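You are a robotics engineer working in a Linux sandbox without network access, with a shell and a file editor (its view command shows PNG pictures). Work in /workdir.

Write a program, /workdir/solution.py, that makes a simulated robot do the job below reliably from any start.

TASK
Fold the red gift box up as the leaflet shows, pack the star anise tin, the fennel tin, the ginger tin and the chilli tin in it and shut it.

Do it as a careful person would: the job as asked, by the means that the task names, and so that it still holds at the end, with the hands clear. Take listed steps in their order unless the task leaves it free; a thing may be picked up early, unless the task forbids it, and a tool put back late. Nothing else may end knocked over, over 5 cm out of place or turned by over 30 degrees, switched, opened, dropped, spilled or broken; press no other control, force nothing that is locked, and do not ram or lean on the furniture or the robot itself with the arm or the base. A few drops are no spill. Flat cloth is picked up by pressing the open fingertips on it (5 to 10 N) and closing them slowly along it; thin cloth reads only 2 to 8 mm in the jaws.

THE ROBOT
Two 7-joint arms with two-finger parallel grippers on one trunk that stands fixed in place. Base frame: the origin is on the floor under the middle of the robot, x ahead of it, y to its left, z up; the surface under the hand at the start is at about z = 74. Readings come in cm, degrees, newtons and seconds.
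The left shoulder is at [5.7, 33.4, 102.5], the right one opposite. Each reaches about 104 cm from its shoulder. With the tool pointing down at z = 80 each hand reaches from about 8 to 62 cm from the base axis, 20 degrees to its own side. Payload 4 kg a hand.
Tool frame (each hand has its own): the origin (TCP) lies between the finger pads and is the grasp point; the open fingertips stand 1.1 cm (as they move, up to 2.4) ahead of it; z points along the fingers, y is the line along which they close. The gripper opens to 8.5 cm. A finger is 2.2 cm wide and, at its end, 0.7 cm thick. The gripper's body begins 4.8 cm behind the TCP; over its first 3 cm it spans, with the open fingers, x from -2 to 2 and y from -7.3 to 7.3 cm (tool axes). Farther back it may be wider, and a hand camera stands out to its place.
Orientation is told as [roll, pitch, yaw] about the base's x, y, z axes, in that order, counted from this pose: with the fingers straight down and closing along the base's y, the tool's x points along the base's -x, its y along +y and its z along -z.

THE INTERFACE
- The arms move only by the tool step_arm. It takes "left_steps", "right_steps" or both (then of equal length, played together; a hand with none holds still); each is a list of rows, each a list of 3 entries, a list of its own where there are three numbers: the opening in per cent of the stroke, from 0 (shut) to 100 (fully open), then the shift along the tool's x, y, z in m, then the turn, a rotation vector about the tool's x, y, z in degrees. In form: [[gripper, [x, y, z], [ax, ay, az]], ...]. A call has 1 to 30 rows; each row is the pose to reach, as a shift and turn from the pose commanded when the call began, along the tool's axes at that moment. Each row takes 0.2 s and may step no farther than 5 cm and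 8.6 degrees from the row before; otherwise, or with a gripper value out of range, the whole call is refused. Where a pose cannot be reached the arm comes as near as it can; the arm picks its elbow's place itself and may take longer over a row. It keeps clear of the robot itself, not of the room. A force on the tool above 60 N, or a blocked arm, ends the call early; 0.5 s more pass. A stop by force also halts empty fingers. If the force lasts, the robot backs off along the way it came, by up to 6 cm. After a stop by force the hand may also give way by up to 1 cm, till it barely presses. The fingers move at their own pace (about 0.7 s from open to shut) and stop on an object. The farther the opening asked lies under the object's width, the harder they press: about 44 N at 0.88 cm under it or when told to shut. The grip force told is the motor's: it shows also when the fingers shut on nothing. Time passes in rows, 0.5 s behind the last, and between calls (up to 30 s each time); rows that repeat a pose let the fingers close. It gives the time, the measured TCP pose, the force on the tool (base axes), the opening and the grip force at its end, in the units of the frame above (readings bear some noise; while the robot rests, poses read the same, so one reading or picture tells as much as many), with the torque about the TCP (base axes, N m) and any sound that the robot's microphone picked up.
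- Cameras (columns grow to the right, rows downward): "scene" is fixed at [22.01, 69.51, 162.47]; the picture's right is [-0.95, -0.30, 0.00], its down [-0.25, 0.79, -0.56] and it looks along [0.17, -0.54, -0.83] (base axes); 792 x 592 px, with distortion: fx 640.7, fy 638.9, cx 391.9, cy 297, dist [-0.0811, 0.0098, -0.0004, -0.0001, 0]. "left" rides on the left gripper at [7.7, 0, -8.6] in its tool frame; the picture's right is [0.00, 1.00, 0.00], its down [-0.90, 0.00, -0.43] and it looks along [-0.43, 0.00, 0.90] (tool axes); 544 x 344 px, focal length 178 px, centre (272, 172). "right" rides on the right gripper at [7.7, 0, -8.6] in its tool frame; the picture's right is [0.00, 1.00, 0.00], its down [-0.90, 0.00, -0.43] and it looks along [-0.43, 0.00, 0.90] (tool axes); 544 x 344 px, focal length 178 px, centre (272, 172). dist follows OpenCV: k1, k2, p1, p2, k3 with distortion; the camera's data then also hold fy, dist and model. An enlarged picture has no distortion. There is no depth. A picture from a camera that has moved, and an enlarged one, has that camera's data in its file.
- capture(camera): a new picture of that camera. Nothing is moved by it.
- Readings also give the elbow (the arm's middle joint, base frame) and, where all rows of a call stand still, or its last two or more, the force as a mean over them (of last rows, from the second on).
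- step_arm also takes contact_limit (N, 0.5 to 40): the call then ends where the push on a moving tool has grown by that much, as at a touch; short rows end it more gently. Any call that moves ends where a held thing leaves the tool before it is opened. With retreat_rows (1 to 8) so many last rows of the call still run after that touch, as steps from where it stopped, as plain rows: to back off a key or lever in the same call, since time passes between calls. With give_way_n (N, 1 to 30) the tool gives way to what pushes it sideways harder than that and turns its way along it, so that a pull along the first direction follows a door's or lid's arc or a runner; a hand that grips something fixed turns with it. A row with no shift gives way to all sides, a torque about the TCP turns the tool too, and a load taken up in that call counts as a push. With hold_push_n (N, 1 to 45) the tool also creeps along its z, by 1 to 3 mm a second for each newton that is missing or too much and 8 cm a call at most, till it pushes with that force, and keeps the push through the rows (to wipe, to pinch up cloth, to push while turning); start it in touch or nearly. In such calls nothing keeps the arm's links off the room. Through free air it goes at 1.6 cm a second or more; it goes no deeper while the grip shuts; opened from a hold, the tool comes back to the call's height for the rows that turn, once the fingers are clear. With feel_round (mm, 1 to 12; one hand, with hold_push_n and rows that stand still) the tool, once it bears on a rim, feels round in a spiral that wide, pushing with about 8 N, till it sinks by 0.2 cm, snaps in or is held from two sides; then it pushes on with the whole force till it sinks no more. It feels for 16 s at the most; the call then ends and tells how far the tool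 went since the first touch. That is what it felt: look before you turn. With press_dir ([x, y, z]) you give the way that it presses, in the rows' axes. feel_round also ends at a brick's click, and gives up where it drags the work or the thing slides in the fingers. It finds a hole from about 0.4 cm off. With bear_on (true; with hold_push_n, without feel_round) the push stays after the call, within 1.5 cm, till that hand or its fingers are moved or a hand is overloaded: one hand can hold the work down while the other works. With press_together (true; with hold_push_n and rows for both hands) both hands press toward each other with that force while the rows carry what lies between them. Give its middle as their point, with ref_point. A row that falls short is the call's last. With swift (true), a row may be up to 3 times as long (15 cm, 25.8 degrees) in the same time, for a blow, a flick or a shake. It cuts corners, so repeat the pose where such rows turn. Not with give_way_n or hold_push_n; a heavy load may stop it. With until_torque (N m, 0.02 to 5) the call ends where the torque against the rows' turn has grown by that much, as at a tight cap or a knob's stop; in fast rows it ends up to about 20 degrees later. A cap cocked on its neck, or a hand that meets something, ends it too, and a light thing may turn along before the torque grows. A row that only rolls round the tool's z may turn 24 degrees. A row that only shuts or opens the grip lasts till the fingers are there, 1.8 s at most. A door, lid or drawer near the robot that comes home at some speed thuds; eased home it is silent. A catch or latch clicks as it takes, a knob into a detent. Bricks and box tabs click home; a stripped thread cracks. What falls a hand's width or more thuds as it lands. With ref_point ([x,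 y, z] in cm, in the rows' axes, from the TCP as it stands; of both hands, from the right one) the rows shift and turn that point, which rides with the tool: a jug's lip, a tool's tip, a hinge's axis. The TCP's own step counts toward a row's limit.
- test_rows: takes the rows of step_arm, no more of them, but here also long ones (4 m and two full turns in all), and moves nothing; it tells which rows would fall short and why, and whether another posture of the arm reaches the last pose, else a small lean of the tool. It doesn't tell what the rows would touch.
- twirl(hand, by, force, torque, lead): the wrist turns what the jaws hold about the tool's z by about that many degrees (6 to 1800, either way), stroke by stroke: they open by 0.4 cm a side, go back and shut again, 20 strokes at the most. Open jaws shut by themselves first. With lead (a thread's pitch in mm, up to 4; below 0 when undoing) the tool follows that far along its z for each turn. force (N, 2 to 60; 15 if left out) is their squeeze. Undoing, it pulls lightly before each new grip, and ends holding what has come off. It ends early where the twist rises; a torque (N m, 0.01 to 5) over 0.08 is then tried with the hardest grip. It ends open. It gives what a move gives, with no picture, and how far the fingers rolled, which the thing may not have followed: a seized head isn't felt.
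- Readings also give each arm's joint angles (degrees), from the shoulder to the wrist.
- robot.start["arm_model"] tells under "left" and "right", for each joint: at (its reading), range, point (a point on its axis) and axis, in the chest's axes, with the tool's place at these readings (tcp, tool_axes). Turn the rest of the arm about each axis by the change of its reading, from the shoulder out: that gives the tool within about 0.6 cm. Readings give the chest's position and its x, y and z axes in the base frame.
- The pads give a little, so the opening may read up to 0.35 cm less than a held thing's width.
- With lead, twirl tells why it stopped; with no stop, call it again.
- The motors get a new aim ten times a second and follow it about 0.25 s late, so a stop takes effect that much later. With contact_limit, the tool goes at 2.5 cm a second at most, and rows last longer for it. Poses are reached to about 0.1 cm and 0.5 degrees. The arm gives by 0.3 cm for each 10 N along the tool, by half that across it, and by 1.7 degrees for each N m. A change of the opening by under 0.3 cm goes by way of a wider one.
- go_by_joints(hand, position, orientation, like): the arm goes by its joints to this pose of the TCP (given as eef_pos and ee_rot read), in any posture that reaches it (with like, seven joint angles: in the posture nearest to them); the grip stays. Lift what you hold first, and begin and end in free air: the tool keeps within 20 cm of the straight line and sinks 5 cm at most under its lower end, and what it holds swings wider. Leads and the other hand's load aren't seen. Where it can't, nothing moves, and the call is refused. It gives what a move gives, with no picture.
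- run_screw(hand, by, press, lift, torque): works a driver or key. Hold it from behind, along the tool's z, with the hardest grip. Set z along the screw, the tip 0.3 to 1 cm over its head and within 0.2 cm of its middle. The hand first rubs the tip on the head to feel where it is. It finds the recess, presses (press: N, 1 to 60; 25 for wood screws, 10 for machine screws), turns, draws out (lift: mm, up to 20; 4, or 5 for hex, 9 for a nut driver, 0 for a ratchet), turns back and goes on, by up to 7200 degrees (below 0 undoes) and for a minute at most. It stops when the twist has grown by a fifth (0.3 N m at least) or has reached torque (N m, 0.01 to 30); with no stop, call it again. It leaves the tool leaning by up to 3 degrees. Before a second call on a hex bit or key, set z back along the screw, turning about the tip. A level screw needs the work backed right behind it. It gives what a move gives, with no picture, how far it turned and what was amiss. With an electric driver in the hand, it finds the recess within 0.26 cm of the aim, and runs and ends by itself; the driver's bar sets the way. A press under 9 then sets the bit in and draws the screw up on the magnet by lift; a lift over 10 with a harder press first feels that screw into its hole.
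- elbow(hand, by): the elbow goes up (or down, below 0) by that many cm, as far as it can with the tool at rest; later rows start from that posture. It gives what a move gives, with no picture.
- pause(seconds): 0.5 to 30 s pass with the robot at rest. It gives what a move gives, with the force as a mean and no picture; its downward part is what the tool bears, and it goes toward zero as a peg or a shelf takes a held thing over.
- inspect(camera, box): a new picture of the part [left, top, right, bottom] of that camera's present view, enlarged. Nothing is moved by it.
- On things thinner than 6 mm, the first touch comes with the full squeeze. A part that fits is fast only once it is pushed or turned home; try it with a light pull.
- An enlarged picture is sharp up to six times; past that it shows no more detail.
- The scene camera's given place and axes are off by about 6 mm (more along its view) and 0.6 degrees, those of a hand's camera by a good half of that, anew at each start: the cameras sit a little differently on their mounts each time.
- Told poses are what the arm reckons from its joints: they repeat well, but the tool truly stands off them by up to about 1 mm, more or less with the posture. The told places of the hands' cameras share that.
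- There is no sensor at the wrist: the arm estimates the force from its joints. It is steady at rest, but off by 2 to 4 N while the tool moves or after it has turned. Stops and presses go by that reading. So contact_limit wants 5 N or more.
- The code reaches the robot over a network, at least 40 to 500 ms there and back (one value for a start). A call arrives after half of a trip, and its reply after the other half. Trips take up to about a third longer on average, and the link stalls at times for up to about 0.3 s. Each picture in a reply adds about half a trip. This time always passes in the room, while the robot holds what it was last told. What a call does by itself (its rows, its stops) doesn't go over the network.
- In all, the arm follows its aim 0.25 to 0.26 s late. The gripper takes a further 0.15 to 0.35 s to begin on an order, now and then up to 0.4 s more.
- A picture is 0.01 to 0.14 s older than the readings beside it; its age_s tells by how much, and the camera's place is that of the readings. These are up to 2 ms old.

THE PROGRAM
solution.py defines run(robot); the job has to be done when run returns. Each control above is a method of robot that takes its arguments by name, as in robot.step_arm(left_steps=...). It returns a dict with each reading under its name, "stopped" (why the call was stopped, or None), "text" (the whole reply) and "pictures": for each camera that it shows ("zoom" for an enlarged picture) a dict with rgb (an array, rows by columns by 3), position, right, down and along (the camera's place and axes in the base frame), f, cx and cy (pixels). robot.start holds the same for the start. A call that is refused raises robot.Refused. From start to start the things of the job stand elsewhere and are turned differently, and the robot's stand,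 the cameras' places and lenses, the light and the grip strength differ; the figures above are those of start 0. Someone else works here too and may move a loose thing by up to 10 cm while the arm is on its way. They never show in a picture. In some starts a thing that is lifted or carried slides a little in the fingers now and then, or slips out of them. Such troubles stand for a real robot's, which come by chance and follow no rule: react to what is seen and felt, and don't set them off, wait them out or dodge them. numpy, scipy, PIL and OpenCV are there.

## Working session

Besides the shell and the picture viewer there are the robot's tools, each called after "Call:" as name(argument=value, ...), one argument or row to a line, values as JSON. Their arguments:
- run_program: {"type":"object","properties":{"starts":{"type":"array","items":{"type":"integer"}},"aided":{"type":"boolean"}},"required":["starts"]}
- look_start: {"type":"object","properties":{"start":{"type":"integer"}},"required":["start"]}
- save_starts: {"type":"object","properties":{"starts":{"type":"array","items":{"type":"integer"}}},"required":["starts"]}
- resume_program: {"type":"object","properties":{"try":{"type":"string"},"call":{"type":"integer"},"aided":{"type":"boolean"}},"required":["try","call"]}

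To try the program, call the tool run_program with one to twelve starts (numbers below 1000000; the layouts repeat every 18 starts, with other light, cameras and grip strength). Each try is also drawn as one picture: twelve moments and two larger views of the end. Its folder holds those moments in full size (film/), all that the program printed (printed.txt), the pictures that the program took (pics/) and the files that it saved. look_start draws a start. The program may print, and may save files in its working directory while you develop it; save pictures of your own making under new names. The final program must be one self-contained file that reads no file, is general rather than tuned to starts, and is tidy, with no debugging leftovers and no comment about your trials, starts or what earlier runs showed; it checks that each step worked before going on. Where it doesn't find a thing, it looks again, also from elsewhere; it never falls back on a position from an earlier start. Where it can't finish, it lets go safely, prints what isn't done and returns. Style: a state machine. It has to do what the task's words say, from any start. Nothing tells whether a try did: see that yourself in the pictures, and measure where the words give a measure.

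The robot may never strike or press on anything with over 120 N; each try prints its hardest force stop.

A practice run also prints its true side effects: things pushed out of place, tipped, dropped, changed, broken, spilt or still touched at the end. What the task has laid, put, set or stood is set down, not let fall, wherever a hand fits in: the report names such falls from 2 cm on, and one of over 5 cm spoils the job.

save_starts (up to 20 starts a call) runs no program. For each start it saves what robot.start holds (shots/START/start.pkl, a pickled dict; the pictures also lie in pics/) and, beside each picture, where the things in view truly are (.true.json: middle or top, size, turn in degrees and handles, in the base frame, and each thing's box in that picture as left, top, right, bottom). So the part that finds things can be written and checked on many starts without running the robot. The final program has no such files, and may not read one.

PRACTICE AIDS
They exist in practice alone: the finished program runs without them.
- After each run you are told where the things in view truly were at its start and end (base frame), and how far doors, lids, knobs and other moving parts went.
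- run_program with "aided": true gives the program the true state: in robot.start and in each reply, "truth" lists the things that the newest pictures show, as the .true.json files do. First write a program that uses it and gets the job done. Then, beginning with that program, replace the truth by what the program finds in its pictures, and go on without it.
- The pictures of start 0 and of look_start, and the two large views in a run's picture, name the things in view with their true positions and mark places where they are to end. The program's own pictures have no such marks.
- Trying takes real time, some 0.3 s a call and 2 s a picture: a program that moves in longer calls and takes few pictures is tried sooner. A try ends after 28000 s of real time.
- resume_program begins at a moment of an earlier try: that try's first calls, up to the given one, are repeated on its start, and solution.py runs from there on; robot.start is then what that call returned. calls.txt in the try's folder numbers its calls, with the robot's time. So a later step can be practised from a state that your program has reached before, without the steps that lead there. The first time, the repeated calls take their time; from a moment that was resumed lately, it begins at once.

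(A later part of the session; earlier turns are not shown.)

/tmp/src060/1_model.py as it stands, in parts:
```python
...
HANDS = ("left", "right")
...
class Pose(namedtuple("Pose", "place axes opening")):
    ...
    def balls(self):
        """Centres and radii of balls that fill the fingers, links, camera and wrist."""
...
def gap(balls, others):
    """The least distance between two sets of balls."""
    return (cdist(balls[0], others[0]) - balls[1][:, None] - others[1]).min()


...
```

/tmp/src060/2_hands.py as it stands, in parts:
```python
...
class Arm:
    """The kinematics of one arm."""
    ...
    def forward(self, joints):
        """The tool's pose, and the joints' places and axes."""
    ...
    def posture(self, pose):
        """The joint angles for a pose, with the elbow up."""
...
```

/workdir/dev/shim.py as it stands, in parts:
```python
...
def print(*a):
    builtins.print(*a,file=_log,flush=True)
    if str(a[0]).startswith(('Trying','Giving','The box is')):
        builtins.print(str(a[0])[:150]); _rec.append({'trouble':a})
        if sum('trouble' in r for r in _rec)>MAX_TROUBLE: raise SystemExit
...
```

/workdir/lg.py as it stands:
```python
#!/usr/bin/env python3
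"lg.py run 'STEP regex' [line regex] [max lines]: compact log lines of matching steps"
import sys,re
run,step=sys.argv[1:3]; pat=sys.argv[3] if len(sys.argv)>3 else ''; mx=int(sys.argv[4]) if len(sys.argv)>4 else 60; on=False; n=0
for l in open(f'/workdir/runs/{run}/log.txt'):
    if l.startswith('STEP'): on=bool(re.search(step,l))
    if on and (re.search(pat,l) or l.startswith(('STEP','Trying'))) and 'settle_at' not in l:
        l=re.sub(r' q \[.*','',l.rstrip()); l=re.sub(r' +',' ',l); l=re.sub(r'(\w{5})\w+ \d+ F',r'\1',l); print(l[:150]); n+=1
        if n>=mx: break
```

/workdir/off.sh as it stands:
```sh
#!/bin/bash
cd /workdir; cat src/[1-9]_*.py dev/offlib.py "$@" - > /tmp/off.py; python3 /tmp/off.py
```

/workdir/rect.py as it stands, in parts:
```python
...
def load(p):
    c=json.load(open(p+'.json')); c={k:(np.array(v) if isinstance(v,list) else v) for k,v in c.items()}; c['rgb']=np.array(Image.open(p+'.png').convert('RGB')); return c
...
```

```bash
cd /workdir && for s in 8 12 13 15; do echo == $s; ./lg.py 060_start$s 'FRONT' 'press|meet_|lift_|  !' 13; done; for s in 4 7 10 17; do echo == $s; ./lg.py 060_start$s 'FRONT' 'press|meet_|lift_|creas|  !' 45 | cut -c1-130; done
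```

```text
== 8
STEP FRONT_EDGE call 26 t 83.7
 . 32 s l press 455 F [-9 1 36] w 0.0 10.4 x=49.9 y=16.7 yaw=26.8 
 . 33 s r meet_ [-4 -2 0] w 0.0 16.4 x=49.9 y=16.7 yaw=26.8 
 . 34 s r meet_ [-1 -2 -1] w 0.0 16.4 x=49.9 y=16.7 yaw=26.8 
 . 35 s r meet_ [-1 -4 0] w 0.0 17.0 x=49.9 y=16.7 yaw=26.8 
 . 36 s r meet_ [-1 -9 2] w 0.0 10.2 x=49.9 y=16.7 yaw=26.8 
 . 37 s r meet_ [ 0 -15 3] w 0.0 10.0 x=49.9 y=16.7 yaw=26.8 
 . 38 s r lift_ [ 1 -14 2] w 0.0 9.8 F=36 x=49.9 y=16.7 yaw=26.8 
 . 39 s r lift_ [-2 0 2] w 0.0 16.4 F=13 x=49.9 y=16.7 yaw=26.8 
 . 40 s r lift_ [-3 -1 0] w 0.0 16.4 F=13 x=49.9 y=16.7 yaw=26.8 
 . 41 s l lift_ [ 1 -3 0] w 0.0 11.5 F=13 x=49.9 y=16.8 yaw=26.8 
STEP FRONT_EDGE call 47 t 143.1
 . 54 s l press 455 F [-9 3 38] w 0.0 10.2 F=13 x=49.9 y=16.8 yaw=26.8 
== 12
STEP FRONT_EDGE call 27 t 82.8
 . 33 s l press 455 F [-10 1 34] w 0.0 30.6 x=50.1 y=19.1 yaw=13.3 
 . 34 s r meet_ [-1 -4 1] w 0.0 33.3 x=50.1 y=19.1 yaw=13.3 
 . 35 s r meet_ [ 1 -5 2] w 0.0 32.7 x=50.1 y=19.1 yaw=13.3 
 . 36 s r meet_ [ 3 -6 3] w 0.0 33.1 x=50.1 y=19.1 yaw=13.3 
 . 37 s r meet_ [ 3 -11 3] w 0.0 31.0 x=50.1 y=19.1 yaw=13.3 
 . 38 s r meet_ [ 3 -15 4] w 0.0 30.7 x=50.1 y=19.1 yaw=13.3 
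 . 39 s r lift_ [ 1 -5 1] w 0.0 32.7 F=6 x=50.1 y=19.1 yaw=13.3 
 . 40 s r lift_ [ 2 -5 1] w 0.0 33.0 F=6 x=50.1 y=19.1 yaw=13.3 
 . 41 s r lift_ [ 2 -3 1] w 0.0 33.3 F=6 x=50.1 y=19.1 yaw=13.3 
 . 42 s l lift_ [-2 -1 0] w 0.0 32.9 F=6 x=50.1 y=19.1 yaw=13.3 
STEP FRONT_EDGE call 48 t 138.4
 . 55 s l press 455 F [-9 -1 37] w 0.0 31.0 F=6 x=50.1 y=19.1 yaw=13.3 
== 13
STEP FRONT_EDGE call 23 t 68.2
 . 30 s l press 455 F [-11 7 38] w 0.0 15.3 x=39.1 y=8.7 yaw=-105.7 
 . 31 s r meet_ [-2 -2 0] w 0.0 20.1 x=39.1 y=8.7 yaw=-105.7 
 . 32 s r meet_ [-5 -2 5] w 0.0 20.1 x=39.1 y=8.7 yaw=-105.7 
 . 33 s r meet_ [-4 -2 5] w 0.0 20.0 x=39.1 y=8.7 yaw=-105.7 
 . 34 s r meet_ [-8 0 4] w 0.0 20.0 x=39.1 y=8.7 yaw=-105.7 
 . 35 s r meet_ [-10 2 5] w 0.0 20.2 x=39.2 y=8.7 yaw=-105.7 
 . 36 s r lift_ [ 0 -1 0] w 0.0 20.4 x=39.4 y=8.5 yaw=-105.2 
 . 37 s r lift_ [-2 0 0] w 0.0 20.3 x=39.4 y=8.5 yaw=-105.2 
 . 38 s r lift_ [-1 -1 0] w 0.0 20.0 x=39.4 y=8.5 yaw=-105.2 
 . 39 s l lift_ [-2 1 -2] w 0.0 19.8 x=39.3 y=8.6 yaw=-105.2 
STEP FRONT_EDGE call 44 t 125.5
 . 50 s l press 455 F [-9 7 36] w 0.0 14.8 x=39.3 y=8.6 yaw=-105.2 
== 15
STEP FRONT_EDGE call 27 t 79.1
 . 34 s l press 455 F [-6 -1 37] w 0.0 22.7 x=44.1 y=18.1 yaw=-75.5 
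 . 35 s r meet_ [2 0 1] w 0.0 25.4 x=44.1 y=18.1 yaw=-75.5 
 . 36 s r meet_ [0 1 3] w 0.0 25.8 x=44.1 y=18.1 yaw=-75.5 
 . 37 s r meet_ [-1 1 3] w 0.0 25.7 x=44.1 y=18.1 yaw=-75.5 
 . 38 s r meet_ [-7 -2 4] w 0.0 23.2 x=44.1 y=18.1 yaw=-75.5 
 . 39 s r meet_ [-12 -5 5] w 0.0 23.7 x=44.2 y=18.1 yaw=-76.1 
 . 40 s r lift_ [ 1 1 -2] w 0.0 25.6 x=44.4 y=18.1 yaw=-76.1 
 . 41 s r lift_ [ 1 -1 -2] w 0.0 25.1 x=44.4 y=18.1 yaw=-76.1 
 . 42 s r lift_ [0 2 2] w 0.0 25.1 x=44.4 y=18.1 yaw=-76.1 
 . 43 s l lift_ [ 2 -4 -1] w 0.0 26.5 x=44.3 y=18.1 yaw=-76.1 
STEP FRONT_EDGE call 48 t 139.0
 . 54 s l press 455 F [-6 1 37] w 0.0 22.9 x=44.3 y=18.1 yaw=-76.1 
== 4
STEP FRONT_EDGE call 26 t 71.7
 . 32 s r press 455 F [ -7 -11 25] w 0.0 33.3 x=43.7 y=14.6 yaw=-124.0 
 . 33 s l meet_ [0 0 2] w 0.0 33.2 x=43.7 y=14.7 yaw=-124.0 
 . 34 s l meet_ [-6 6 7] w 0.0 34.2 x=43.7 y=14.7 yaw=-124.0 
 . 35 s l meet_ [-10 10 8] w 0.0 33.5 x=43.7 y=14.7 yaw=-124.0 
 . 36 s l meet_ [-12 11 8] w 0.0 33.9 x=43.9 y=14.7 yaw=-123.2 
 . 37 s l meet_ [-13 11 9] w 0.0 33.9 x=43.9 y=14.7 yaw=-123.2 
 . 38 s l lift_ [-14 12 8] w 0.0 34.0 F=38 x=44.1 y=14.7 yaw=-122.7 
 . 39 s l lift_ [ 0 -1 1] w 0.0 32.6 F=14 x=44.3 y=14.6 yaw=-122.7 
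 . 40 s l lift_ [0 0 0] w 0.0 33.0 F=14 x=44.3 y=14.7 yaw=-122.7 
 . 41 s r lift_ [ 0 -2 0] w 0.0 32.4 F=14 x=44.1 y=14.5 yaw=-122.7 
STEP FRONT_EDGE call 47 t 121.7
 ! 49 approach right hand out of reach, approached as far as the arm can: row 14 (row 14: the arm would meet the other arm; short 
Trying to lift the front wall: a pose is out of reach
STEP FRONT_EDGE call 55 t 150.3
 ! 57 approach right hand out of reach, approached as far as the arm can: row 14 (row 14: the arm would meet the other arm; short 
 ! 58 approach right hand out of reach, approached as far as the arm can: row 1 (row 1: the arm would meet the other arm; short by
Trying to lift the front wall: a pose is out of reach
Trying to see how the box stands: a pose is out of reach
STEP FRONT_EDGE call 68 t 192.2
 . 74 s l press 455 F [-7 5 37] w 0.0 33.9 F=14 x=44.1 y=14.5 yaw=-122.7 
 . 75 s r meet_ [0 0 0] w 0.0 32.7 F=14 x=44.1 y=14.5 yaw=-122.7 
 . 76 s r meet_ [-4 3 0] w 0.0 34.0 F=14 x=44.1 y=14.5 yaw=-122.7 
 . 77 s r lift_ [-4 2 -3] w 0.0 33.9 F=47 x=44.1 y=14.5 yaw=-122.7 
 . 78 s r lift_ [-3 2 2] w 0.0 33.5 F=100 x=44.2 y=14.4 yaw=-122.7 
 . 79 s r lift_ [-1 0 -1] w 0.0 32.9 F=50 x=44.2 y=14.4 yaw=-122.7 
 . 80 s l lift_ [ 2 -1 1] w 0.0 35.1 F=50 x=44.2 y=14.4 yaw=-122.7 
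STEP FRONT_WALL call 85 t 241.0
 . 91 s r press 455 F [-8 -9 26] w 0.0 33.7 F=50 x=44.3 y=14.5 yaw=-122.7 
 . 92 s l creas [-17 10 32] w 0.0 33.6 F=145 lfe=-12 x=44.5 y=14.5 yaw=-122.7 
 . 93 s l creas [-18 10 44] w 0.0 33.3 F=154 lfe=-32 x=44.5 y=14.5 yaw=-122.7 
 . 95 s l creas [ 0 -1 -1] w 0.0 35.3 F=97 lfe=-44 x=44.6 y=14.5 yaw=-122.7 
 . 96 s r creas [ 0 -2 -1] w 0.0 33.1 F=97 lfe=-44 x=44.5 y=14.4 yaw=-122.7 
== 7
STEP FRONT_EDGE call 26 t 86.3
 . 33 s l press 455 F [-10 6 37] w 0.0 21.8 x=35.9 y=22.3 yaw=-87.7 
 . 34 s r meet_ [2 0 0] w 0.0 17.7 x=35.9 y=22.3 yaw=-87.7 
 . 35 s r meet_ [-4 0 5] w 0.0 22.4 x=35.9 y=22.3 yaw=-87.7 
 . 36 s r meet_ [-9 -1 6] w 0.0 22.3 x=35.9 y=22.3 yaw=-87.7 
 . 37 s r meet_ [-14 -2 6] w 0.0 22.0 x=36.0 y=22.3 yaw=-87.7 
 . 38 s r meet_ [-14 -2 6] w 0.0 22.0 x=36.2 y=22.2 yaw=-87.7 
 . 39 s r lift_ [-16 -4 6] w 0.0 21.9 F=36 x=36.3 y=22.2 yaw=-87.7 
 . 40 s r lift_ [ 1 -2 19] w 0.0 22.0 F=100 x=36.3 y=22.2 yaw=-87.7 
 . 41 s r lift_ [1 0 0] w 0.0 18.3 F=46 x=36.3 y=22.2 yaw=-87.7 
 . 42 s l lift_ [-2 2 -2] w 0.0 17.7 F=46 x=36.2 y=22.2 yaw=-88.3 
STEP FRONT_WALL call 47 t 149.5
 . 53 s l press 455 F [-11 4 30] w 0.0 22.1 F=46 x=36.2 y=22.2 yaw=-88.3 
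 . 54 s r creas [-14 -7 25] w 0.0 22.1 F=143 rfe=-9 x=36.7 y=22.4 yaw=-88.9 
 . 55 s r creas [-15 -11 36] w 0.0 21.6 F=150 rfe=-27 x=36.7 y=22.4 yaw=-88.9 
 . 57 s r creas [ 1 -1 1] w 0.0 17.5 F=97 rfe=-43 x=36.7 y=22.4 yaw=-88.9 
 . 58 s l creas [-5 2 -2] w 0.0 17.8 F=97 rfe=-43 x=36.6 y=22.5 yaw=-89.4 
== 10
STEP FRONT_EDGE call 26 t 81.3
 . 32 s l press 455 F [-7 2 35] w 0.0 27.8 x=43.7 y=15.6 yaw=18.1 
 . 33 s r meet_ [0 0 1] w 0.0 30.7 x=43.7 y=15.6 yaw=18.1 
 . 34 s r meet_ [ 1 -6 2] w 0.0 28.2 x=43.7 y=15.6 yaw=18.1 
 . 35 s r meet_ [ 2 -11 4] w 0.0 28.2 x=43.7 y=15.6 yaw=18.1 
 . 36 s r meet_ [ 1 -16 5] w 0.0 28.2 x=43.7 y=15.6 yaw=18.1 
 . 37 s r meet_ [ 2 -17 5] w 0.0 28.2 x=43.7 y=15.6 yaw=18.1 
 . 38 s r lift_ [ 3 -19 8] w 0.0 28.1 F=40 x=43.8 y=15.6 yaw=18.1 
 . 39 s r lift_ [ 1 -1 14] w 0.0 27.7 F=105 x=43.8 y=15.6 yaw=18.1 
 . 40 s r lift_ [2 0 1] w 0.0 30.6 F=54 x=43.8 y=15.6 yaw=18.1 
 . 41 s l lift_ [ 1 0 -3] w 0.0 30.2 F=53 x=43.7 y=15.6 yaw=18.1 
STEP FRONT_WALL call 48 t 137.3
 . 55 s l press 455 F [-5 3 32] w 0.0 28.1 F=53 x=43.7 y=15.6 yaw=18.1 
 . 56 s r creas [ -2 -19 22] w 0.0 27.6 F=143 lfe=-9 rfe=-9 x=43.9 y=15.7 yaw=18.1 
 . 57 s r creas [ -5 -20 33] w 0.0 28.0 F=149 lfe=-25 rfe=-25 x=43.9 y=15.7 yaw=18.1 
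 . 59 s r creas [2 0 0] w 0.0 30.8 F=96 rfe=-42 x=43.9 y=15.8 yaw=18.5 
 . 60 s l creas [ 1 1 -2] w 0.0 31.1 F=96 lfe=-42 rfe=-42 x=43.9 y=15.7 yaw=18.5 
== 17
STEP FRONT_EDGE call 27 t 72.8
 . 35 s l press 455 F [-2 2 37] w 0.0 19.1 x=37.4 y=14.2 yaw=-113.5 
 . 36 s r meet_ [0 0 2] w 0.0 23.6 x=37.4 y=14.2 yaw=-113.5 
 . 37 s r meet_ [-4 2 4] w 0.0 18.9 x=37.4 y=14.2 yaw=-113.5 
 . 38 s r meet_ [-8 5 3] w 0.0 18.5 x=37.4 y=14.2 yaw=-113.5 
 . 39 s r meet_ [-10 6 3] w 0.0 19.6 x=37.6 y=14.1 yaw=-113.5 
 . 40 s r meet_ [-11 6 2] w 0.0 18.7 x=37.8 y=14.0 yaw=-113.5 
 . 41 s r lift_ [-12 4 5] w 0.0 19.0 F=37 x=37.9 y=13.9 yaw=-113.5 
 . 42 s r lift_ [-4 -6 24] w 0.0 19.3 F=95 x=37.9 y=13.9 yaw=-113.5 
 . 43 s r lift_ [1 1 0] w 0.0 23.0 F=46 x=37.9 y=13.9 yaw=-113.5 
 . 44 s l lift_ [ 4 -2 2] w 0.0 23.0 F=46 x=37.7 y=14.1 yaw=-113.5 
STEP FRONT_WALL call 49 t 132.7
 . 56 s l press 455 F [-4 7 34] w 0.0 19.6 F=46 x=37.7 y=14.0 yaw=-113.5 
 . 57 s r creas [-15 0 30] w 0.0 19.5 F=143 rfe=-9 x=37.9 y=14.0 yaw=-113.7 
 . 58 s r creas [-15 -4 43] w 0.0 19.5 F=149 rfe=-25 x=37.9 y=14.0 yaw=-113.7 
 . 60 s r creas [2 1 1] w 0.0 23.3 F=97 rfe=-43 x=38.0 y=14.0 yaw=-114.3 
 . 61 s l creas [4 0 1] w 0.0 22.9 F=97 rfe=-43 x=37.9 y=14.1 yaw=-114.3 
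```

```bash
cd /workdir && for s in 0 1 3 4 5 6 7 8 9 10 11 12; do echo == $s; ./lg.py 059_start$s 'FRONT' 'press|meet_|raise|  !' 12 | cut -c1-120 | sed 's/ x=.*//'; done
```

```text
== 0
STEP FRONT_WALL call 22 t 62.1
 . 28 s l press 422 F [-2 4 41] w 0.0 34.9
 . 29 s r meet_ [ 2 -1 0] w 0.0 24.6
 . 30 s r meet_ [-3 -1 2] w 0.0 33.6
 . 31 s r meet_ [-8 0 3] w 0.0 34.3
 . 32 s r meet_ [-12 2 2] w 0.0 33.9
 . 33 s r meet_ [-15 1 3] w 0.0 33.7
 . 34 s r raise [ 0 -2 1] w 0.0 24.8
 ! 34 raise_front_wall stopped in row 2 (left hand): the force on the tool passed its limit at 60 N (the readings are fr
Trying to raise the front wall: stopped in row 2 (left hand): the force on the tool passed its limit at 60 N (the readin
STEP FRONT_WALL call 42 t 102.6
 . 48 s l press 422 F [-4 4 40] w 0.0 35.4
== 1
STEP FRONT_WALL call 23 t 69.5
 . 30 s r press 422 F [ 0 -8 21] w 0.0 18.3
 . 31 s l meet_ [-3 0 0] w 0.0 19.2
 . 32 s l meet_ [-5 -2 4] w 0.0 14.2
 . 33 s l meet_ [-9 -3 2] w 0.0 14.4
 . 34 s l meet_ [-12 -5 3] w 0.0 14.2
 . 35 s l meet_ [-14 -6 3] w 0.0 14.4
 . 36 s l meet_ [-15 -6 2] w 0.0 14.7
 . 37 s l raise [-16 -7 4] w 0.0 14.5 F=36
 . 38 s l raise [-7 2 29] w 0.0 13.3 F=160 lfe=-73 rfe=-73
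 . 40 s l raise [-1 0 0] w 0.0 19.8 F=96 lfe=-44 rfe=-44
 . 41 s r raise [ 6 0 -4] w 0.0 18.7 F=96 lfe=-44 rfe=-44
== 3
STEP FRONT_WALL call 24 t 69.7
 . 31 s r press 422 F [ -3 -10 24] w 0.0 30.7
 . 32 s l meet_ [-4 1 -1] w 0.0 31.3
 . 33 s l meet_ [-2 -2 0] w 0.0 28.8
 . 34 s l meet_ [-3 2 2] w 0.0 31.3
 ! 34 meet_edge stopped in row 4 (right hand): the force on the tool passed its limit at 60 N (the readings are from aft
Trying to raise the front wall: stopped in row 4 (right hand): the force on the tool passed its limit at 60 N (the readi
STEP FRONT_WALL call 41 t 110.1
 . 48 s r press 422 F [ -4 -10 24] w 0.0 0.0
 . 49 s l meet_ [-3 2 -1] w 0.0 31.3
 . 50 s l meet_ [-4 0 1] w 0.0 31.5
 . 51 s l meet_ [ 1 -2 -1] w 0.0 29.5
== 4
STEP FRONT_WALL call 22 t 57.7
 . 29 s l press 422 F [-1 4 39] w 0.0 34.8
 . 30 s r meet_ [-1 -1 0] w 0.0 32.3
 . 31 s r meet_ [-6 2 0] w 0.0 34.2
 . 32 s r meet_ [-10 5 0] w 0.0 34.7
 . 33 s r meet_ [-12 6 0] w 0.0 34.5
 . 34 s r meet_ [-13 7 0] w 0.0 33.9
 . 35 s r meet_ [-15 6 0] w 0.0 34.0
 . 36 s r meet_ [-15 7 0] w 0.0 33.8
 . 37 s r raise [-16 4 4] w 0.0 33.8 F=39
 . 38 s r raise [-7 -6 23] w 0.0 33.6 F=160 lfe=-74 rfe=-74
 . 40 s r raise [-1 0 0] w 0.0 32.9 F=96 lfe=-44 rfe=-44
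== 5
STEP FRONT_WALL call 24 t 73.1
 . 30 s l press 422 F [-8 2 40] w 0.0 16.1
 . 31 s r meet_ [-1 0 0] w 0.0 16.1
 . 32 s r meet_ [-10 -3 4] w 0.0 10.3
 . 33 s r meet_ [-14 -5 6] w 0.0 10.3
 . 34 s r meet_ [-16 -6 6] w 0.0 10.3
 . 35 s r raise [-14 -5 6] w 0.0 10.2 F=42
 . 36 s r raise [-14 -12 20] w 0.0 10.5 F=160 lfe=-76 rfe=-76
 . 38 s r raise [-1 0 -1] w 0.0 16.4 F=96 lfe=-44 rfe=-44
 . 39 s l raise [-1 0 1] w 0.0 16.3 F=96 lfe=-44 rfe=-44
== 6
STEP FRONT_WALL call 23 t 65.8
 . 29 s l press 422 F [-1 4 40] w 0.0 16.6
 . 30 s r meet_ [0 0 0] w 0.0 17.4
 . 31 s r meet_ [1 0 1] w 0.0 17.0
 ! 31 meet_edge right hand out of reach, approached as far as the arm can: row 3 (row 3: the arm would meet the robot's 
 . 32 s r meet_ [1 0 1] w 0.0 16.5
 ! 32 meet_edge right hand out of reach, approached as far as the arm can: row 1 (row 1: the arm would meet the robot's 
 . 33 s r meet_ [-4 -1 2] w 0.0 10.9
 . 34 s r meet_ [-10 -2 5] w 0.0 11.3
 . 35 s r meet_ [-14 -2 6] w 0.0 10.9
 . 36 s r meet_ [-16 -1 5] w 0.0 11.0
 . 37 s r raise [-18 -4 7] w 0.0 10.9 F=39
== 7
STEP FRONT_WALL call 22 t 70.2
 . 28 s l press 422 F [-4 6 40] w 0.0 17.6
 . 29 s r meet_ [0 0 0] w 0.0 17.7
 . 30 s r meet_ [-4 0 2] w 0.0 22.0
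 . 31 s r meet_ [-9 -2 3] w 0.0 21.9
 . 32 s r meet_ [-12 -3 4] w 0.0 21.8
 . 33 s r meet_ [-15 -4 5] w 0.0 21.5
 . 34 s r meet_ [-16 -5 5] w 0.0 22.0
 . 35 s r raise [-19 -7 8] w 0.0 22.2 F=36
 . 36 s r raise [ -8 -10 22] w 0.0 21.8 F=160 lfe=-75 rfe=-75
 . 38 s r raise [2 0 0] w 0.0 18.4 F=96 lfe=-44 rfe=-44
 . 39 s l raise [-5 1 -2] w 0.0 17.5 F=96 lfe=-44 rfe=-44
== 8
STEP FRONT_WALL call 22 t 67.9
 . 29 s r press 422 F [-11 -11 29] w 0.0 16.1
 . 30 s l meet_ [-1 -2 2] w 0.0 12.8
 . 31 s l meet_ [ 4 -8 3] w 0.0 10.3
 . 32 s l meet_ [ 7 -8 2] w 0.0 10.3
 . 33 s l meet_ [ 11 -12 1] w 0.0 10.5
 . 34 s l meet_ [ 11 -12 1] w 0.0 10.2
 . 35 s l meet_ [ 0 -2 1] w 0.0 12.6
 ! 35 meet_edge stopped in row 2 (right hand): the force on the tool passed its limit at 60 N (the readings are from aft
Trying to raise the front wall: stopped in row 2 (right hand): the force on the tool passed its limit at 60 N (the readi
STEP FRONT_WALL call 44 t 120.2
 . 51 s r press 422 F [-10 -10 30] w 0.0 0.1
== 9
STEP FRONT_WALL call 22 t 68.2
 . 28 s l press 422 F [-4 10 40] w 0.0 16.3
 . 29 s r meet_ [ 0 1 -1] w 0.0 15.3
 . 30 s r meet_ [-4 0 2] w 0.0 10.9
 . 31 s r meet_ [-10 -1 4] w 0.0 10.4
 . 32 s r meet_ [-14 -2 4] w 0.0 11.5
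 . 33 s r meet_ [-17 -3 5] w 0.0 10.8
 . 34 s r raise [-17 -5 7] w 0.0 11.0 F=37
 . 35 s r raise [-9 -8 23] w 0.0 11.3 F=161 lfe=-76 rfe=-76
 . 37 s r raise [-1 -1 0] w 0.0 15.9 F=96 lfe=-44 rfe=-44
 . 38 s l raise [-4 7 7] w 0.0 16.2 F=96 lfe=-44 rfe=-44
== 10
STEP FRONT_WALL call 22 t 66.1
 . 29 s r press 422 F [-8 -6 31] w 0.0 30.5
 . 30 s l meet_ [ 3 1 -4] w 0.0 30.4
 . 31 s l meet_ [ 5 -5 -1] w 0.0 28.4
 . 32 s l meet_ [ 3 0 -4] w 0.0 30.5
 ! 32 meet_edge stopped in row 4 (right hand): the force on the tool passed its limit at 60 N (the readings are from aft
Trying to raise the front wall: stopped in row 4 (right hand): the force on the tool passed its limit at 60 N (the readi
STEP FRONT_WALL call 41 t 121.4
 . 48 s r press 422 F [-10 5 39] w 0.04 0.3
 ! 48 press the right forearm leant on something, up to 56 N
 . 49 s l meet_ [ 4 1 -3] w 0.0 30.3
 ! 49 meet_edge the right forearm leant on something, up to 57 N
== 11
STEP FRONT_WALL call 21 t 62.8
 . 28 s r press 422 F [ -4 -11 35] w 0.0 18.4
 . 29 s l meet_ [ 2 -2 0] w 0.0 20.1
 . 30 s l meet_ [-3 -6 -1] w 0.0 15.5
 . 31 s l meet_ [-6 -9 -1] w 0.0 14.9
 . 32 s l meet_ [ -7 -10 -2] w 0.0 15.5
 . 33 s l meet_ [ -8 -10 -1] w 0.0 15.1
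 . 34 s l meet_ [-10 -10 0] w 0.0 15.3
 . 35 s l raise [-12 -11 2] w 0.0 14.9 F=38
 . 36 s l raise [-2 2 24] w 0.0 14.9 F=160 lfe=-72 rfe=-72
 . 38 s l raise [ 3 -2 -2] w 0.0 20.1 F=96 lfe=-44 rfe=-44
 . 39 s r raise [ 4 -3 2] w 0.0 19.1 F=96 lfe=-44 rfe=-44
== 12
STEP FRONT_WALL call 23 t 67.3
 . 30 s r press 422 F [ -5 -10 30] w 0.0 32.8
 . 31 s l meet_ [-3 -1 3] w 0.0 33.1
 . 32 s l meet_ [ 0 -6 5] w 0.0 30.6
 . 33 s l meet_ [-2 -3 3] w 0.0 32.7
 ! 33 meet_edge stopped in row 4 (right hand): the force on the tool passed its limit at 60 N (the readings are from aft
Trying to raise the front wall: stopped in row 4 (right hand): the force on the tool passed its limit at 60 N (the readi
STEP FRONT_WALL call 41 t 116.3
 . 48 s r press 422 F [ -6 -11 30] w 0.0 0.1
 . 49 s l meet_ [-1 -2 0] w 0.0 32.9
 . 50 s l meet_ [-2 -7 1] w 0.0 30.8
 . 51 s l meet_ [ 0 -9 1] w 0.0 30.7
```

```bash
cd /workdir && for s in 0 3 4 7 8 10 12 13 14 15 16 17; do echo -n "$s: "; grep -m1 "^  survey" runs/060_start$s/log.txt | cut -c1-200; done; ls runs/060_start13; sed -n 28,40p runs/060_start13/calls.txt | cut -c1-200; for s in 0 1 3 4 5 6 7 8 9 10 11 12; do echo -n "$s: "; grep -m1 "^  survey" runs/059_start$s/log.txt | cut -c1-200; done
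```

```text
0:   survey 22 share 0.83 miss 372/355296 err [-0.16  0.09 -0.09]  |  (array([-0.09, -0.35, -0.24,  0.2 , -0.25,  0.3 ,  0.16, -0.27, -0.11, -0.08,  0.28, -0.31]), 73.96)
3:   survey 24 share 0.84 miss 414/386715 err [-0.04  0.05  0.37]  |  (array([ 0.34,  0.18,  0.55, -0.22,  0.29, -0.1 , -0.2 , -0.11,  0.06,  0.32,  0.39, -0.12]), 73.89)
4:   survey 22 share 0.85 miss 227/325398 err [ 0.08 -0.17  0.3 ]  |  (array([ 0.22,  0.15,  0.2 , -0.02,  0.07, -0.09,  0.01, -0.3 , -0.28,  0.3 ,  0.13, -0.09]), 73.95)
7:   survey 22 share 0.83 miss 176/347691 err [-0.06  0.14 -0.27]  |  (array([-0.16, -0.1 ,  0.13,  0.07, -0.25,  0.23, -0.04, -0.42,  0.73,  0.19,  0.02,  0.61]), 73.97)
8:   survey 22 share 0.84 miss 643/385433 err [0.   0.15 0.06]  |  (array([ 0.09, -0.18,  0.35,  0.  , -0.1 ,  0.11, -0.08, -0.05,  0.34,  0.11,  0.05,  0.05]), 73.96)
10:   survey 22 share 0.83 miss 420/410054 err [ 0.08 -0.02 -0.22]  |  (array([ 0.08, -0.06,  0.65,  0.26, -0.07, -0.16,  0.49, -0.01,  0.38,  0.25, -0.04, -0.15]), 73.92)
12:   survey 23 share 0.86 miss 583/381598 err [-0.04  0.11 -0.19]  |  (array([-0.22, -0.07,  0.29,  0.36, -0.08,  0.16, -0.21, -0.01, -0.13, -0.01,  0.32, -0.24]), 73.96)
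13:   survey 20 share 0.83 miss 274/363237 err [-0.13 -0.03  0.09]  |  (array([-0.02,  0.06,  0.62, -0.02,  0.28,  0.27, -0.05, -0.02,  0.05,  0.02, -0.07,  0.11]), 73.97)
14:   survey 22 share 0.85 miss 335/355037 err [-0.03  0.2   0.21]  |  (array([-0.24,  0.46,  0.08, -0.04, -0.18, -0.05, -0.27,  0.15,  0.01,  0.07, -0.41,  0.06]), 74.0)
15:   survey 23 share 0.83 miss 319/322022 err [ 0.02 -0.05 -0.11]  |  (array([-0.26,  0.05, -0.33,  0.01, -0.14, -0.05,  0.2 , -0.26,  0.66, -0.19,  0.54, -0.15]), 73.98)
16:   survey 22 share 0.86 miss 205/350246 err [-0.13 -0.06  0.36]  |  (array([-0.  ,  0.16,  0.84,  0.  , -0.08, -0.2 , -0.35, -0.02, -0.71,  0.15,  0.41,  0.13]), 73.92)
17:   survey 23 share 0.86 miss 195/344779 err [-0.14  0.06 -0.21]  |  (array([-0.23, -0.34,  0.16, -0.03, -0.39,  0.11, -0.24, -0.2 ,  0.13,  0.17,  0.05,  0.14]), 73.94)
calls.txt
film
film.png
log.txt
pics
printed.txt
rec.pkl
solution.py
28 86.3 s capture
29 87.4 s step_arm
30 89.0 s step_arm
31 90.3 s step_arm
32 92.7 s step_arm
33 94.2 s step_arm
34 95.8 s step_arm
35 97.3 s step_arm
36 100.5 s step_arm
37 103.5 s step_arm
38 107.6 s step_arm
39 108.7 s step_arm
40 112.8 s step_arm
0:   survey 22 share 0.83 miss 366/354843 err [-0.17  0.09 -0.08]  |  (array([-0.09, -0.35, -0.23,  0.22, -0.25,  0.27,  0.16, -0.26, -0.11, -0.08,  0.28, -0.34]), 73.95)
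1:   survey 23 share 0.85 miss 413/324993 err [-0.03  0.01 -0.12]  |  (array([ 0.13,  0.09, -0.15,  0.22, -0.02, -0.14,  0.32, -0.02, -0.37, -0.3 , -0.46, -0.11]), 74.0)
3:   survey 24 share 0.84 miss 439/387601 err [-0.04  0.06  0.38]  |  (array([ 0.35,  0.19,  0.52, -0.21,  0.27, -0.09, -0.21, -0.12,  0.07,  0.31,  0.4 , -0.13]), 73.9)
4:   survey 22 share 0.85 miss 227/327508 err [ 0.09 -0.16  0.29]  |  (array([ 0.22,  0.15,  0.19,  0.  ,  0.05, -0.06, -0.01, -0.31, -0.27,  0.27,  0.15, -0.05]), 73.95)
5:   survey 24 share 0.84 miss 304/331897 err [ 0.05  0.08 -0.28]  |  (array([ 0.37, -0.09,  0.25,  0.03, -0.14,  0.17, -0.26, -0.11,  0.21,  0.01,  0.14,  0.01]), 73.93)
6:   survey 23 share 0.83 miss 489/366719 err [-0.    0.05  0.04]  |  (array([-0.07, -0.3 , -0.15, -0.04, -0.31,  0.06, -0.16, -0.21,  0.06, -0.05,  0.01, -0.12]), 73.99)
7:   survey 22 share 0.83 miss 173/344966 err [-0.07  0.15 -0.31]  |  (array([-0.15, -0.08,  0.11,  0.09, -0.28,  0.28, -0.03, -0.44,  0.72,  0.18,  0.01,  0.64]), 73.98)
8:   survey 22 share 0.86 miss 639/384600 err [0.01 0.16 0.07]  |  (array([ 0.08, -0.19,  0.35, -0.  , -0.1 ,  0.11, -0.09, -0.04,  0.34,  0.11,  0.06,  0.05]), 73.96)
9:   survey 22 share 0.83 miss 213/350409 err [-0.1  -0.05  0.41]  |  (array([-0.12,  0.18, -0.13, -0.18,  0.11, -0.43, -0.04, -0.41,  0.57, -0.13, -0.12,  0.25]), 73.96)
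10:   survey 22 share 0.84 miss 443/413750 err [ 0.07 -0.03 -0.26]  |  (array([ 0.11, -0.06,  0.66,  0.25, -0.11, -0.14,  0.47, -0.03,  0.37,  0.23, -0.04, -0.1 ]), 73.92)
11:   survey 21 share 0.84 miss 393/352066 err [-0.09  0.09 -0.14]  |  (array([ 0.31,  0.27, -0.03, -0.02, -0.11,  0.48,  0.02,  0.05, -0.04,  0.29,  0.31,  0.16]), 73.94)
12:   survey 23 share 0.86 miss 608/381065 err [-0.05  0.11 -0.21]  |  (array([-0.24, -0.08,  0.28,  0.34, -0.08,  0.16, -0.2 , -0.  , -0.12, -0.01,  0.32, -0.23]), 73.96)
```

```bash
cd /workdir; awk '/^  [.!] (4[1-9]|5[0-9]|6[0-9]|7[0-2]) /' runs/060_start4/log.txt | sed 's/ w .* q / q /' | cut -c1-260
```

```text
  . 41 s r lift_front_wall 1111 F [ 0 -2  0] q [34, 55, -34, 68, 34, 54, -60]
  . 42 s l settle_at 890 F [ 1 -2  0] q [-12, 12, 18, 114, -37, 68, -123]
  . 43 g l settle_at 892 F [ 1 -1  0] q [-27, 11, 1, 114, -34, 66, -127]
  . 44 s r settle_at 890 F [-2  0 -1] q [-30, 50, -94, 117, 59, 46, 72]
  . 45 g r settle_at 892 F [-1  0 -3] q [20, 10, -4, 115, -37, 39, 160]
  . 48 s l approach 997 F [ 0 -2  0] q [18, 46, -26, 90, 20, 61, -63]
  . 49 s r approach 997 F [-1 -1  0] q [56, 28, -4, 69, -3, 80, 91]
  ! 49 approach right hand out of reach, approached as far as the arm can: row 14 (row 14: the arm would meet the other arm; short by 2.0 cm and 3.0 degrees)
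  . 50 s l let_go 1023 F [ 0 -2  0] q [14, 41, -35, 81, 21, 76, -64]
  . 51 s r settle_at 890 F [-1 -2  0] q [-20, 18, -54, 114, -12, 33, 137]
  . 52 g r settle_at 892 F [-1  0  0] q [20, 11, -3, 115, -37, 40, 161]
  . 53 s l settle_at 890 F [ 1 -1  0] q [-30, 12, -4, 113, -33, 65, -128]
  . 56 s l approach 997 F [1 0 0] q [16, 47, -30, 90, 23, 62, -66]
  . 57 s r approach 997 F [1 0 0] q [58, 30, -3, 66, -3, 82, 88]
  ! 57 approach right hand out of reach, approached as far as the arm can: row 14 (row 14: the arm would meet the other arm; short by 1.0 cm and 2.0 degrees)
  . 58 s r approach 997 F [1 0 0] q [58, 30, -3, 66, -3, 82, 88]
  ! 58 approach right hand out of reach, approached as far as the arm can: row 1 (row 1: the arm would meet the other arm; short by 3.1 cm and 5.0 degrees)
  . 59 s l let_go 1023 F [ 1 -2  1] q [13, 42, -37, 81, 21, 77, -65]
  . 60 s r settle_at 890 F [ 0 -1 -1] q [33, 48, -83, 53, 49, 106, 58]
  ! 60 settle_at right hand out of reach, approached as far as the arm can: row 3 (row 3: the arm would meet the other arm; short by 0.8 cm and 0.0 degrees)
  . 61 s r settle_at 890 F [ 0 -1 -1] q [33, 48, -83, 53, 49, 106, 58]
  ! 61 settle_at right hand out of reach, approached as far as the arm can: row 1 (row 1: the arm would meet the other arm; short by 3.2 cm and 0.0 degrees)
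  . 62 s l let_go 1019 F [ 1 -2  1] q [13, 42, -37, 81, 21, 77, -65]
  . 63 s l let_go 1023 F [ 1 -2  0] q [12, 40, -44, 67, 23, 94, -65]
  . 64 s r settle_at 890 F [ 0 -1  0] q [-28, 61, -108, 114, 66, 63, 65]
  . 65 g r settle_at 892 F [-2  0 -1] q [19, 11, -4, 115, -37, 40, 161]
  . 66 s l settle_at 890 F [ 1 -1  1] q [-37, 13, -11, 113, -32, 64, -129]
  . 69 s l approach 997 F [ 1 -1  1] q [13, 49, -36, 90, 28, 64, -70]
  . 70 s r approach 997 F [-1 -2  0] q [84, 49, 36, 82, -31, 59, 105]
```

```bash
cd /workdir && ./lg.py 060_start4 'TIN ginger' 'pick|  !|tins' 22 | cut -c1-170; grep -A14 "STEP TIN ginger" runs/060_start4/log.txt | grep -o "^  . [0-9]* .*F \[[^]]*\]\|{'.*}" | head -20
```

```text
STEP TIN ginger call 409 t 1078.0
 tins 413 4 [0.21 0.21 0.45 0.45]
 . 414 s r pick_ [ 0 -2 0] w 0.0 31.3 F=86 L=-15 T=53 lw=90 x=43.9 y=16.2 yaw=-90.6 {'st': (47.2, 19.5, 75.9, 0), 'fe': (47.0, 12.9, 75.9, 0), 'gi': (
 . 415 s r pick_ [ 1 -1 0] w 5.97 0.1 F=86 L=-15 T=53 lw=90 x=43.9 y=16.2 yaw=-90.6 {'st': (47.2, 19.5, 75.9, 0), 'fe': (47.0, 12.9, 75.9, 0), 'gi': (
 tins 416 2 [0.21 0.07]
 . 417 s r pick_ [ 0 -1 0] w 5.97 0.0 F=86 L=-15 T=53 lw=90 x=43.9 y=16.2 yaw=-90.6 {'st': (47.2, 19.5, 75.9, 0), 'fe': (47.0, 12.9, 75.9, 0), 'gi': (
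 ! 418 touch stopped in row 11 (right hand): the force on the tool changed by as much as was asked; the commanded pose now lies on the row's line, as 
Trying to pack the ginger tin: the fingers met something beside the tin
 tins 425 2 [0.29 0.09]
STEP TIN ginger call 425 t 1121.1
 tins 429 4 [0.21 0.21 0.45 0.45]
 . 430 s r pick_ [ 0 -1 0] w 0.0 35.3 F=86 L=-15 T=53 lw=90 x=43.9 y=16.2 yaw=-90.6 {'st': (47.2, 19.5, 75.9, 0), 'fe': (47.0, 12.9, 75.9, 0), 'gi': (
 . 431 s r pick_ [0 1 0] w 6.04 0.0 F=86 L=-15 T=53 lw=90 x=43.9 y=16.2 yaw=-90.6 {'st': (47.2, 19.5, 75.9, 0), 'fe': (47.0, 12.9, 75.9, 0), 'gi': (43
 tins 432 2 [0.22 0.21]
 . 433 s r pick_ [0 1 1] w 6.04 0.1 F=86 L=-15 T=53 lw=90 x=43.9 y=16.2 yaw=-90.6 {'st': (47.2, 19.5, 75.9, 0), 'fe': (47.0, 12.9, 75.9, 0), 'gi': (43
 . 435 s r pick_ [0 0 2] w 4.52 43.3 F=86 L=-15 T=53 lw=90 x=43.9 y=16.2 yaw=-90.6 {'st': (47.2, 19.5, 75.9, 0), 'fe': (47.0, 12.9, 75.9, 0), 'gi': (4
 . 436 s r pick_ [ 0 -2 -1] w 4.52 43.4 F=86 L=-15 T=53 lw=90 x=43.9 y=16.2 yaw=-90.6 {'st': (47.2, 19.5, 75.9, 0), 'fe': (47.0, 12.9, 75.9, 0), 'gi':
 tins 446 3 [0.28 0.28 0.11]
  . 410 s r settle_at 890 F [ 0 -1  0]
  . 411 s r settle_at 890 F [ 1 -1 -1]
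  . 412 g r settle_at 892 F [ 0 -1 -1]
  . 414 s r pick_tin 1436 F [ 0 -2  0]
{'st': (47.2, 19.5, 75.9, 0), 'fe': (47.0, 12.9, 75.9, 0), 'gi': (36.8, -35.8, 76.0, 0), 'ch': (42.2, -30.2, 76.0, 0)}
  . 415 s r pick_tin 1436 F [ 1 -1  0]
{'st': (47.2, 19.5, 75.9, 0), 'fe': (47.0, 12.9, 75.9, 0), 'gi': (36.8, -35.8, 76.0, 0), 'ch': (42.2, -30.2, 76.0, 0)}
  . 417 s r pick_tin 1449 F [ 0 -1  0]
{'st': (47.2, 19.5, 75.9, 0), 'fe': (47.0, 12.9, 75.9, 0), 'gi': (41.7, -36.2, 76.0, 0), 'ch': (42.2, -30.2, 76.0, 0)}
  . 418 s r touch 462 F [-1 -1  3]
  . 419 s r let_go 1019 F [-1 -1  0]
  . 420 s r let_go 1023 F [ 1  0 -1]
  . 421 s l settle_at 890 F [1 0 1]
  . 426 s r settle_at 890 F [0 0 0]
  . 427 s r settle_at 890 F [-1  1  0]
  . 428 g r settle_at 892 F [-1 -1 -1]
  . 430 s r pick_tin 1436 F [ 0 -1  0]
{'st': (47.2, 19.5, 75.9, 0), 'fe': (47.0, 12.9, 75.9, 0), 'gi': (43.4, -36.4, 76.0, 0), 'ch': (42.2, -30.2, 76.0, 0)}
  . 431 s r pick_tin 1436 F [0 1 0]
{'st': (47.2, 19.5, 75.9, 0), 'fe': (47.0, 12.9, 75.9, 0), 'gi': (43.4, -36.4, 76.0, 0), 'ch': (42.2, -30.2, 76.0, 0)}
```

```bash
cd /workdir && cat dev/clear.py; ./off.sh <<'E'
st=pickle.load(open('/workdir/shots/4/start.pkl','rb')); A={h:Arm(st,h) for h in HANDS}
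def B(h,q):
    p,pts,_=A[h].forward(np.array(q,float)); c=np.linspace(pts[:-1],pts[1:],5).reshape(-1,3); return p,(c,np.full(len(c),5.))
for ql,qr in (([18,46,-26,90,20,61,-63],[56,28,-4,69,-3,80,91]),([16,47,-30,90,23,62,-66],[58,30,-3,66,-3,82,88]),([13,42,-37,81,21,77,-65],[33,48,-83,53,49,106,58]),([13,49,-36,90,28,64,-70],[84,49,36,82,-31,59,105])):
    pl,bl=B('left',ql); pr,br=B('right',qr)
    print(pl.place,pr.place,'links',gap(bl,br),'Lhand-Rlinks',gap(pl.balls(),br),'Rhand-Llinks',gap(pr.balls(),bl),'hands',gap(pl.balls(),pr.balls()), A['left'].posture(pl),A['right'].posture(pr))
E
```

```text
def clear(prefix,thr=(22,3)):
    st=pickle.load(open('/workdir/shots/10/start.pkl','rb')); A={h[0]:Arm(st,h) for h in HANDS}; W={}
    for d in sorted(glob.glob(f'/workdir/runs/{prefix}*')):
        C={}; step=''
        for l in open(d+'/log.txt'):
            if l.startswith('STEP'): step=' '.join(w for w in l.split(' call')[0].split()[1:] if not w.isdigit())
            if l.startswith('  .'):
                w=l.split(); p=A[w[3]].forward(np.array(eval(l[l.rindex('q [')+2:])))[1]; C[w[3]]=c=np.linspace(p[:-1],p[1:],7).reshape(-1,3)
                vals=[np.linalg.norm(c[:,:2]-(-6.4,0),axis=1).min(), cdist(C['l'],C['r']).min()-10 if len(C)==2 else 99]
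                for k,v,t in zip(('post','arms'),vals,thr):
                    if v<t: e=W.setdefault((k,step),{}); s=d.split('start')[-1]; e[s]=min(e.get(s,99),round(v))
    for k,v in sorted(W.items()): print(k,v)
[43.53  8.15 81.51] [ 31.2   13.09 105.1 ] links -0.19046044141118657 Lhand-Rlinks 10.01878889789586 Rhand-Llinks -0.030320807143236372 hands 8.537305299855685 [ 33.42  42.71   0.01  90.72   0.12  58.41 -45.93] [58.24 27.84 -0.1  69.12 -4.92 80.09 92.43]
[43.28  8.07 81.48] [ 30.72  14.29 104.87] links -0.12705210553844637 Lhand-Rlinks 10.864184941353553 Rhand-Llinks 0.01240256188098865 hands 9.475818841309945 [ 33.63  42.73   0.01  90.82   0.04  58.55 -46.29] [59.6  29.89 -0.09 66.1  -4.5  82.06 89.08]
[44.07  7.06 91.1 ] [ 30.73  14.16 111.1 ] links -0.3125124699629769 Lhand-Rlinks 11.563221979479046 Rhand-Llinks 0.06911252744911156 hands 10.107685824077983 [ 33.48  36.48  -0.01  82.    -0.94  73.81 -46.1 ] [60.04 29.95 -0.05 54.54 -3.62 93.82 88.47]
[43.01  8.28 81.28] [29.84 16.89 82.45] links 4.848195851544805 Lhand-Rlinks 8.685054836929426 Rhand-Llinks 4.714020364899525 hands 7.016671027038558 [ 33.82  42.97   0.02  90.97   0.39  58.77 -46.34] [64.41 45.37  0.02 81.04  0.16 53.53 81.87]
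```

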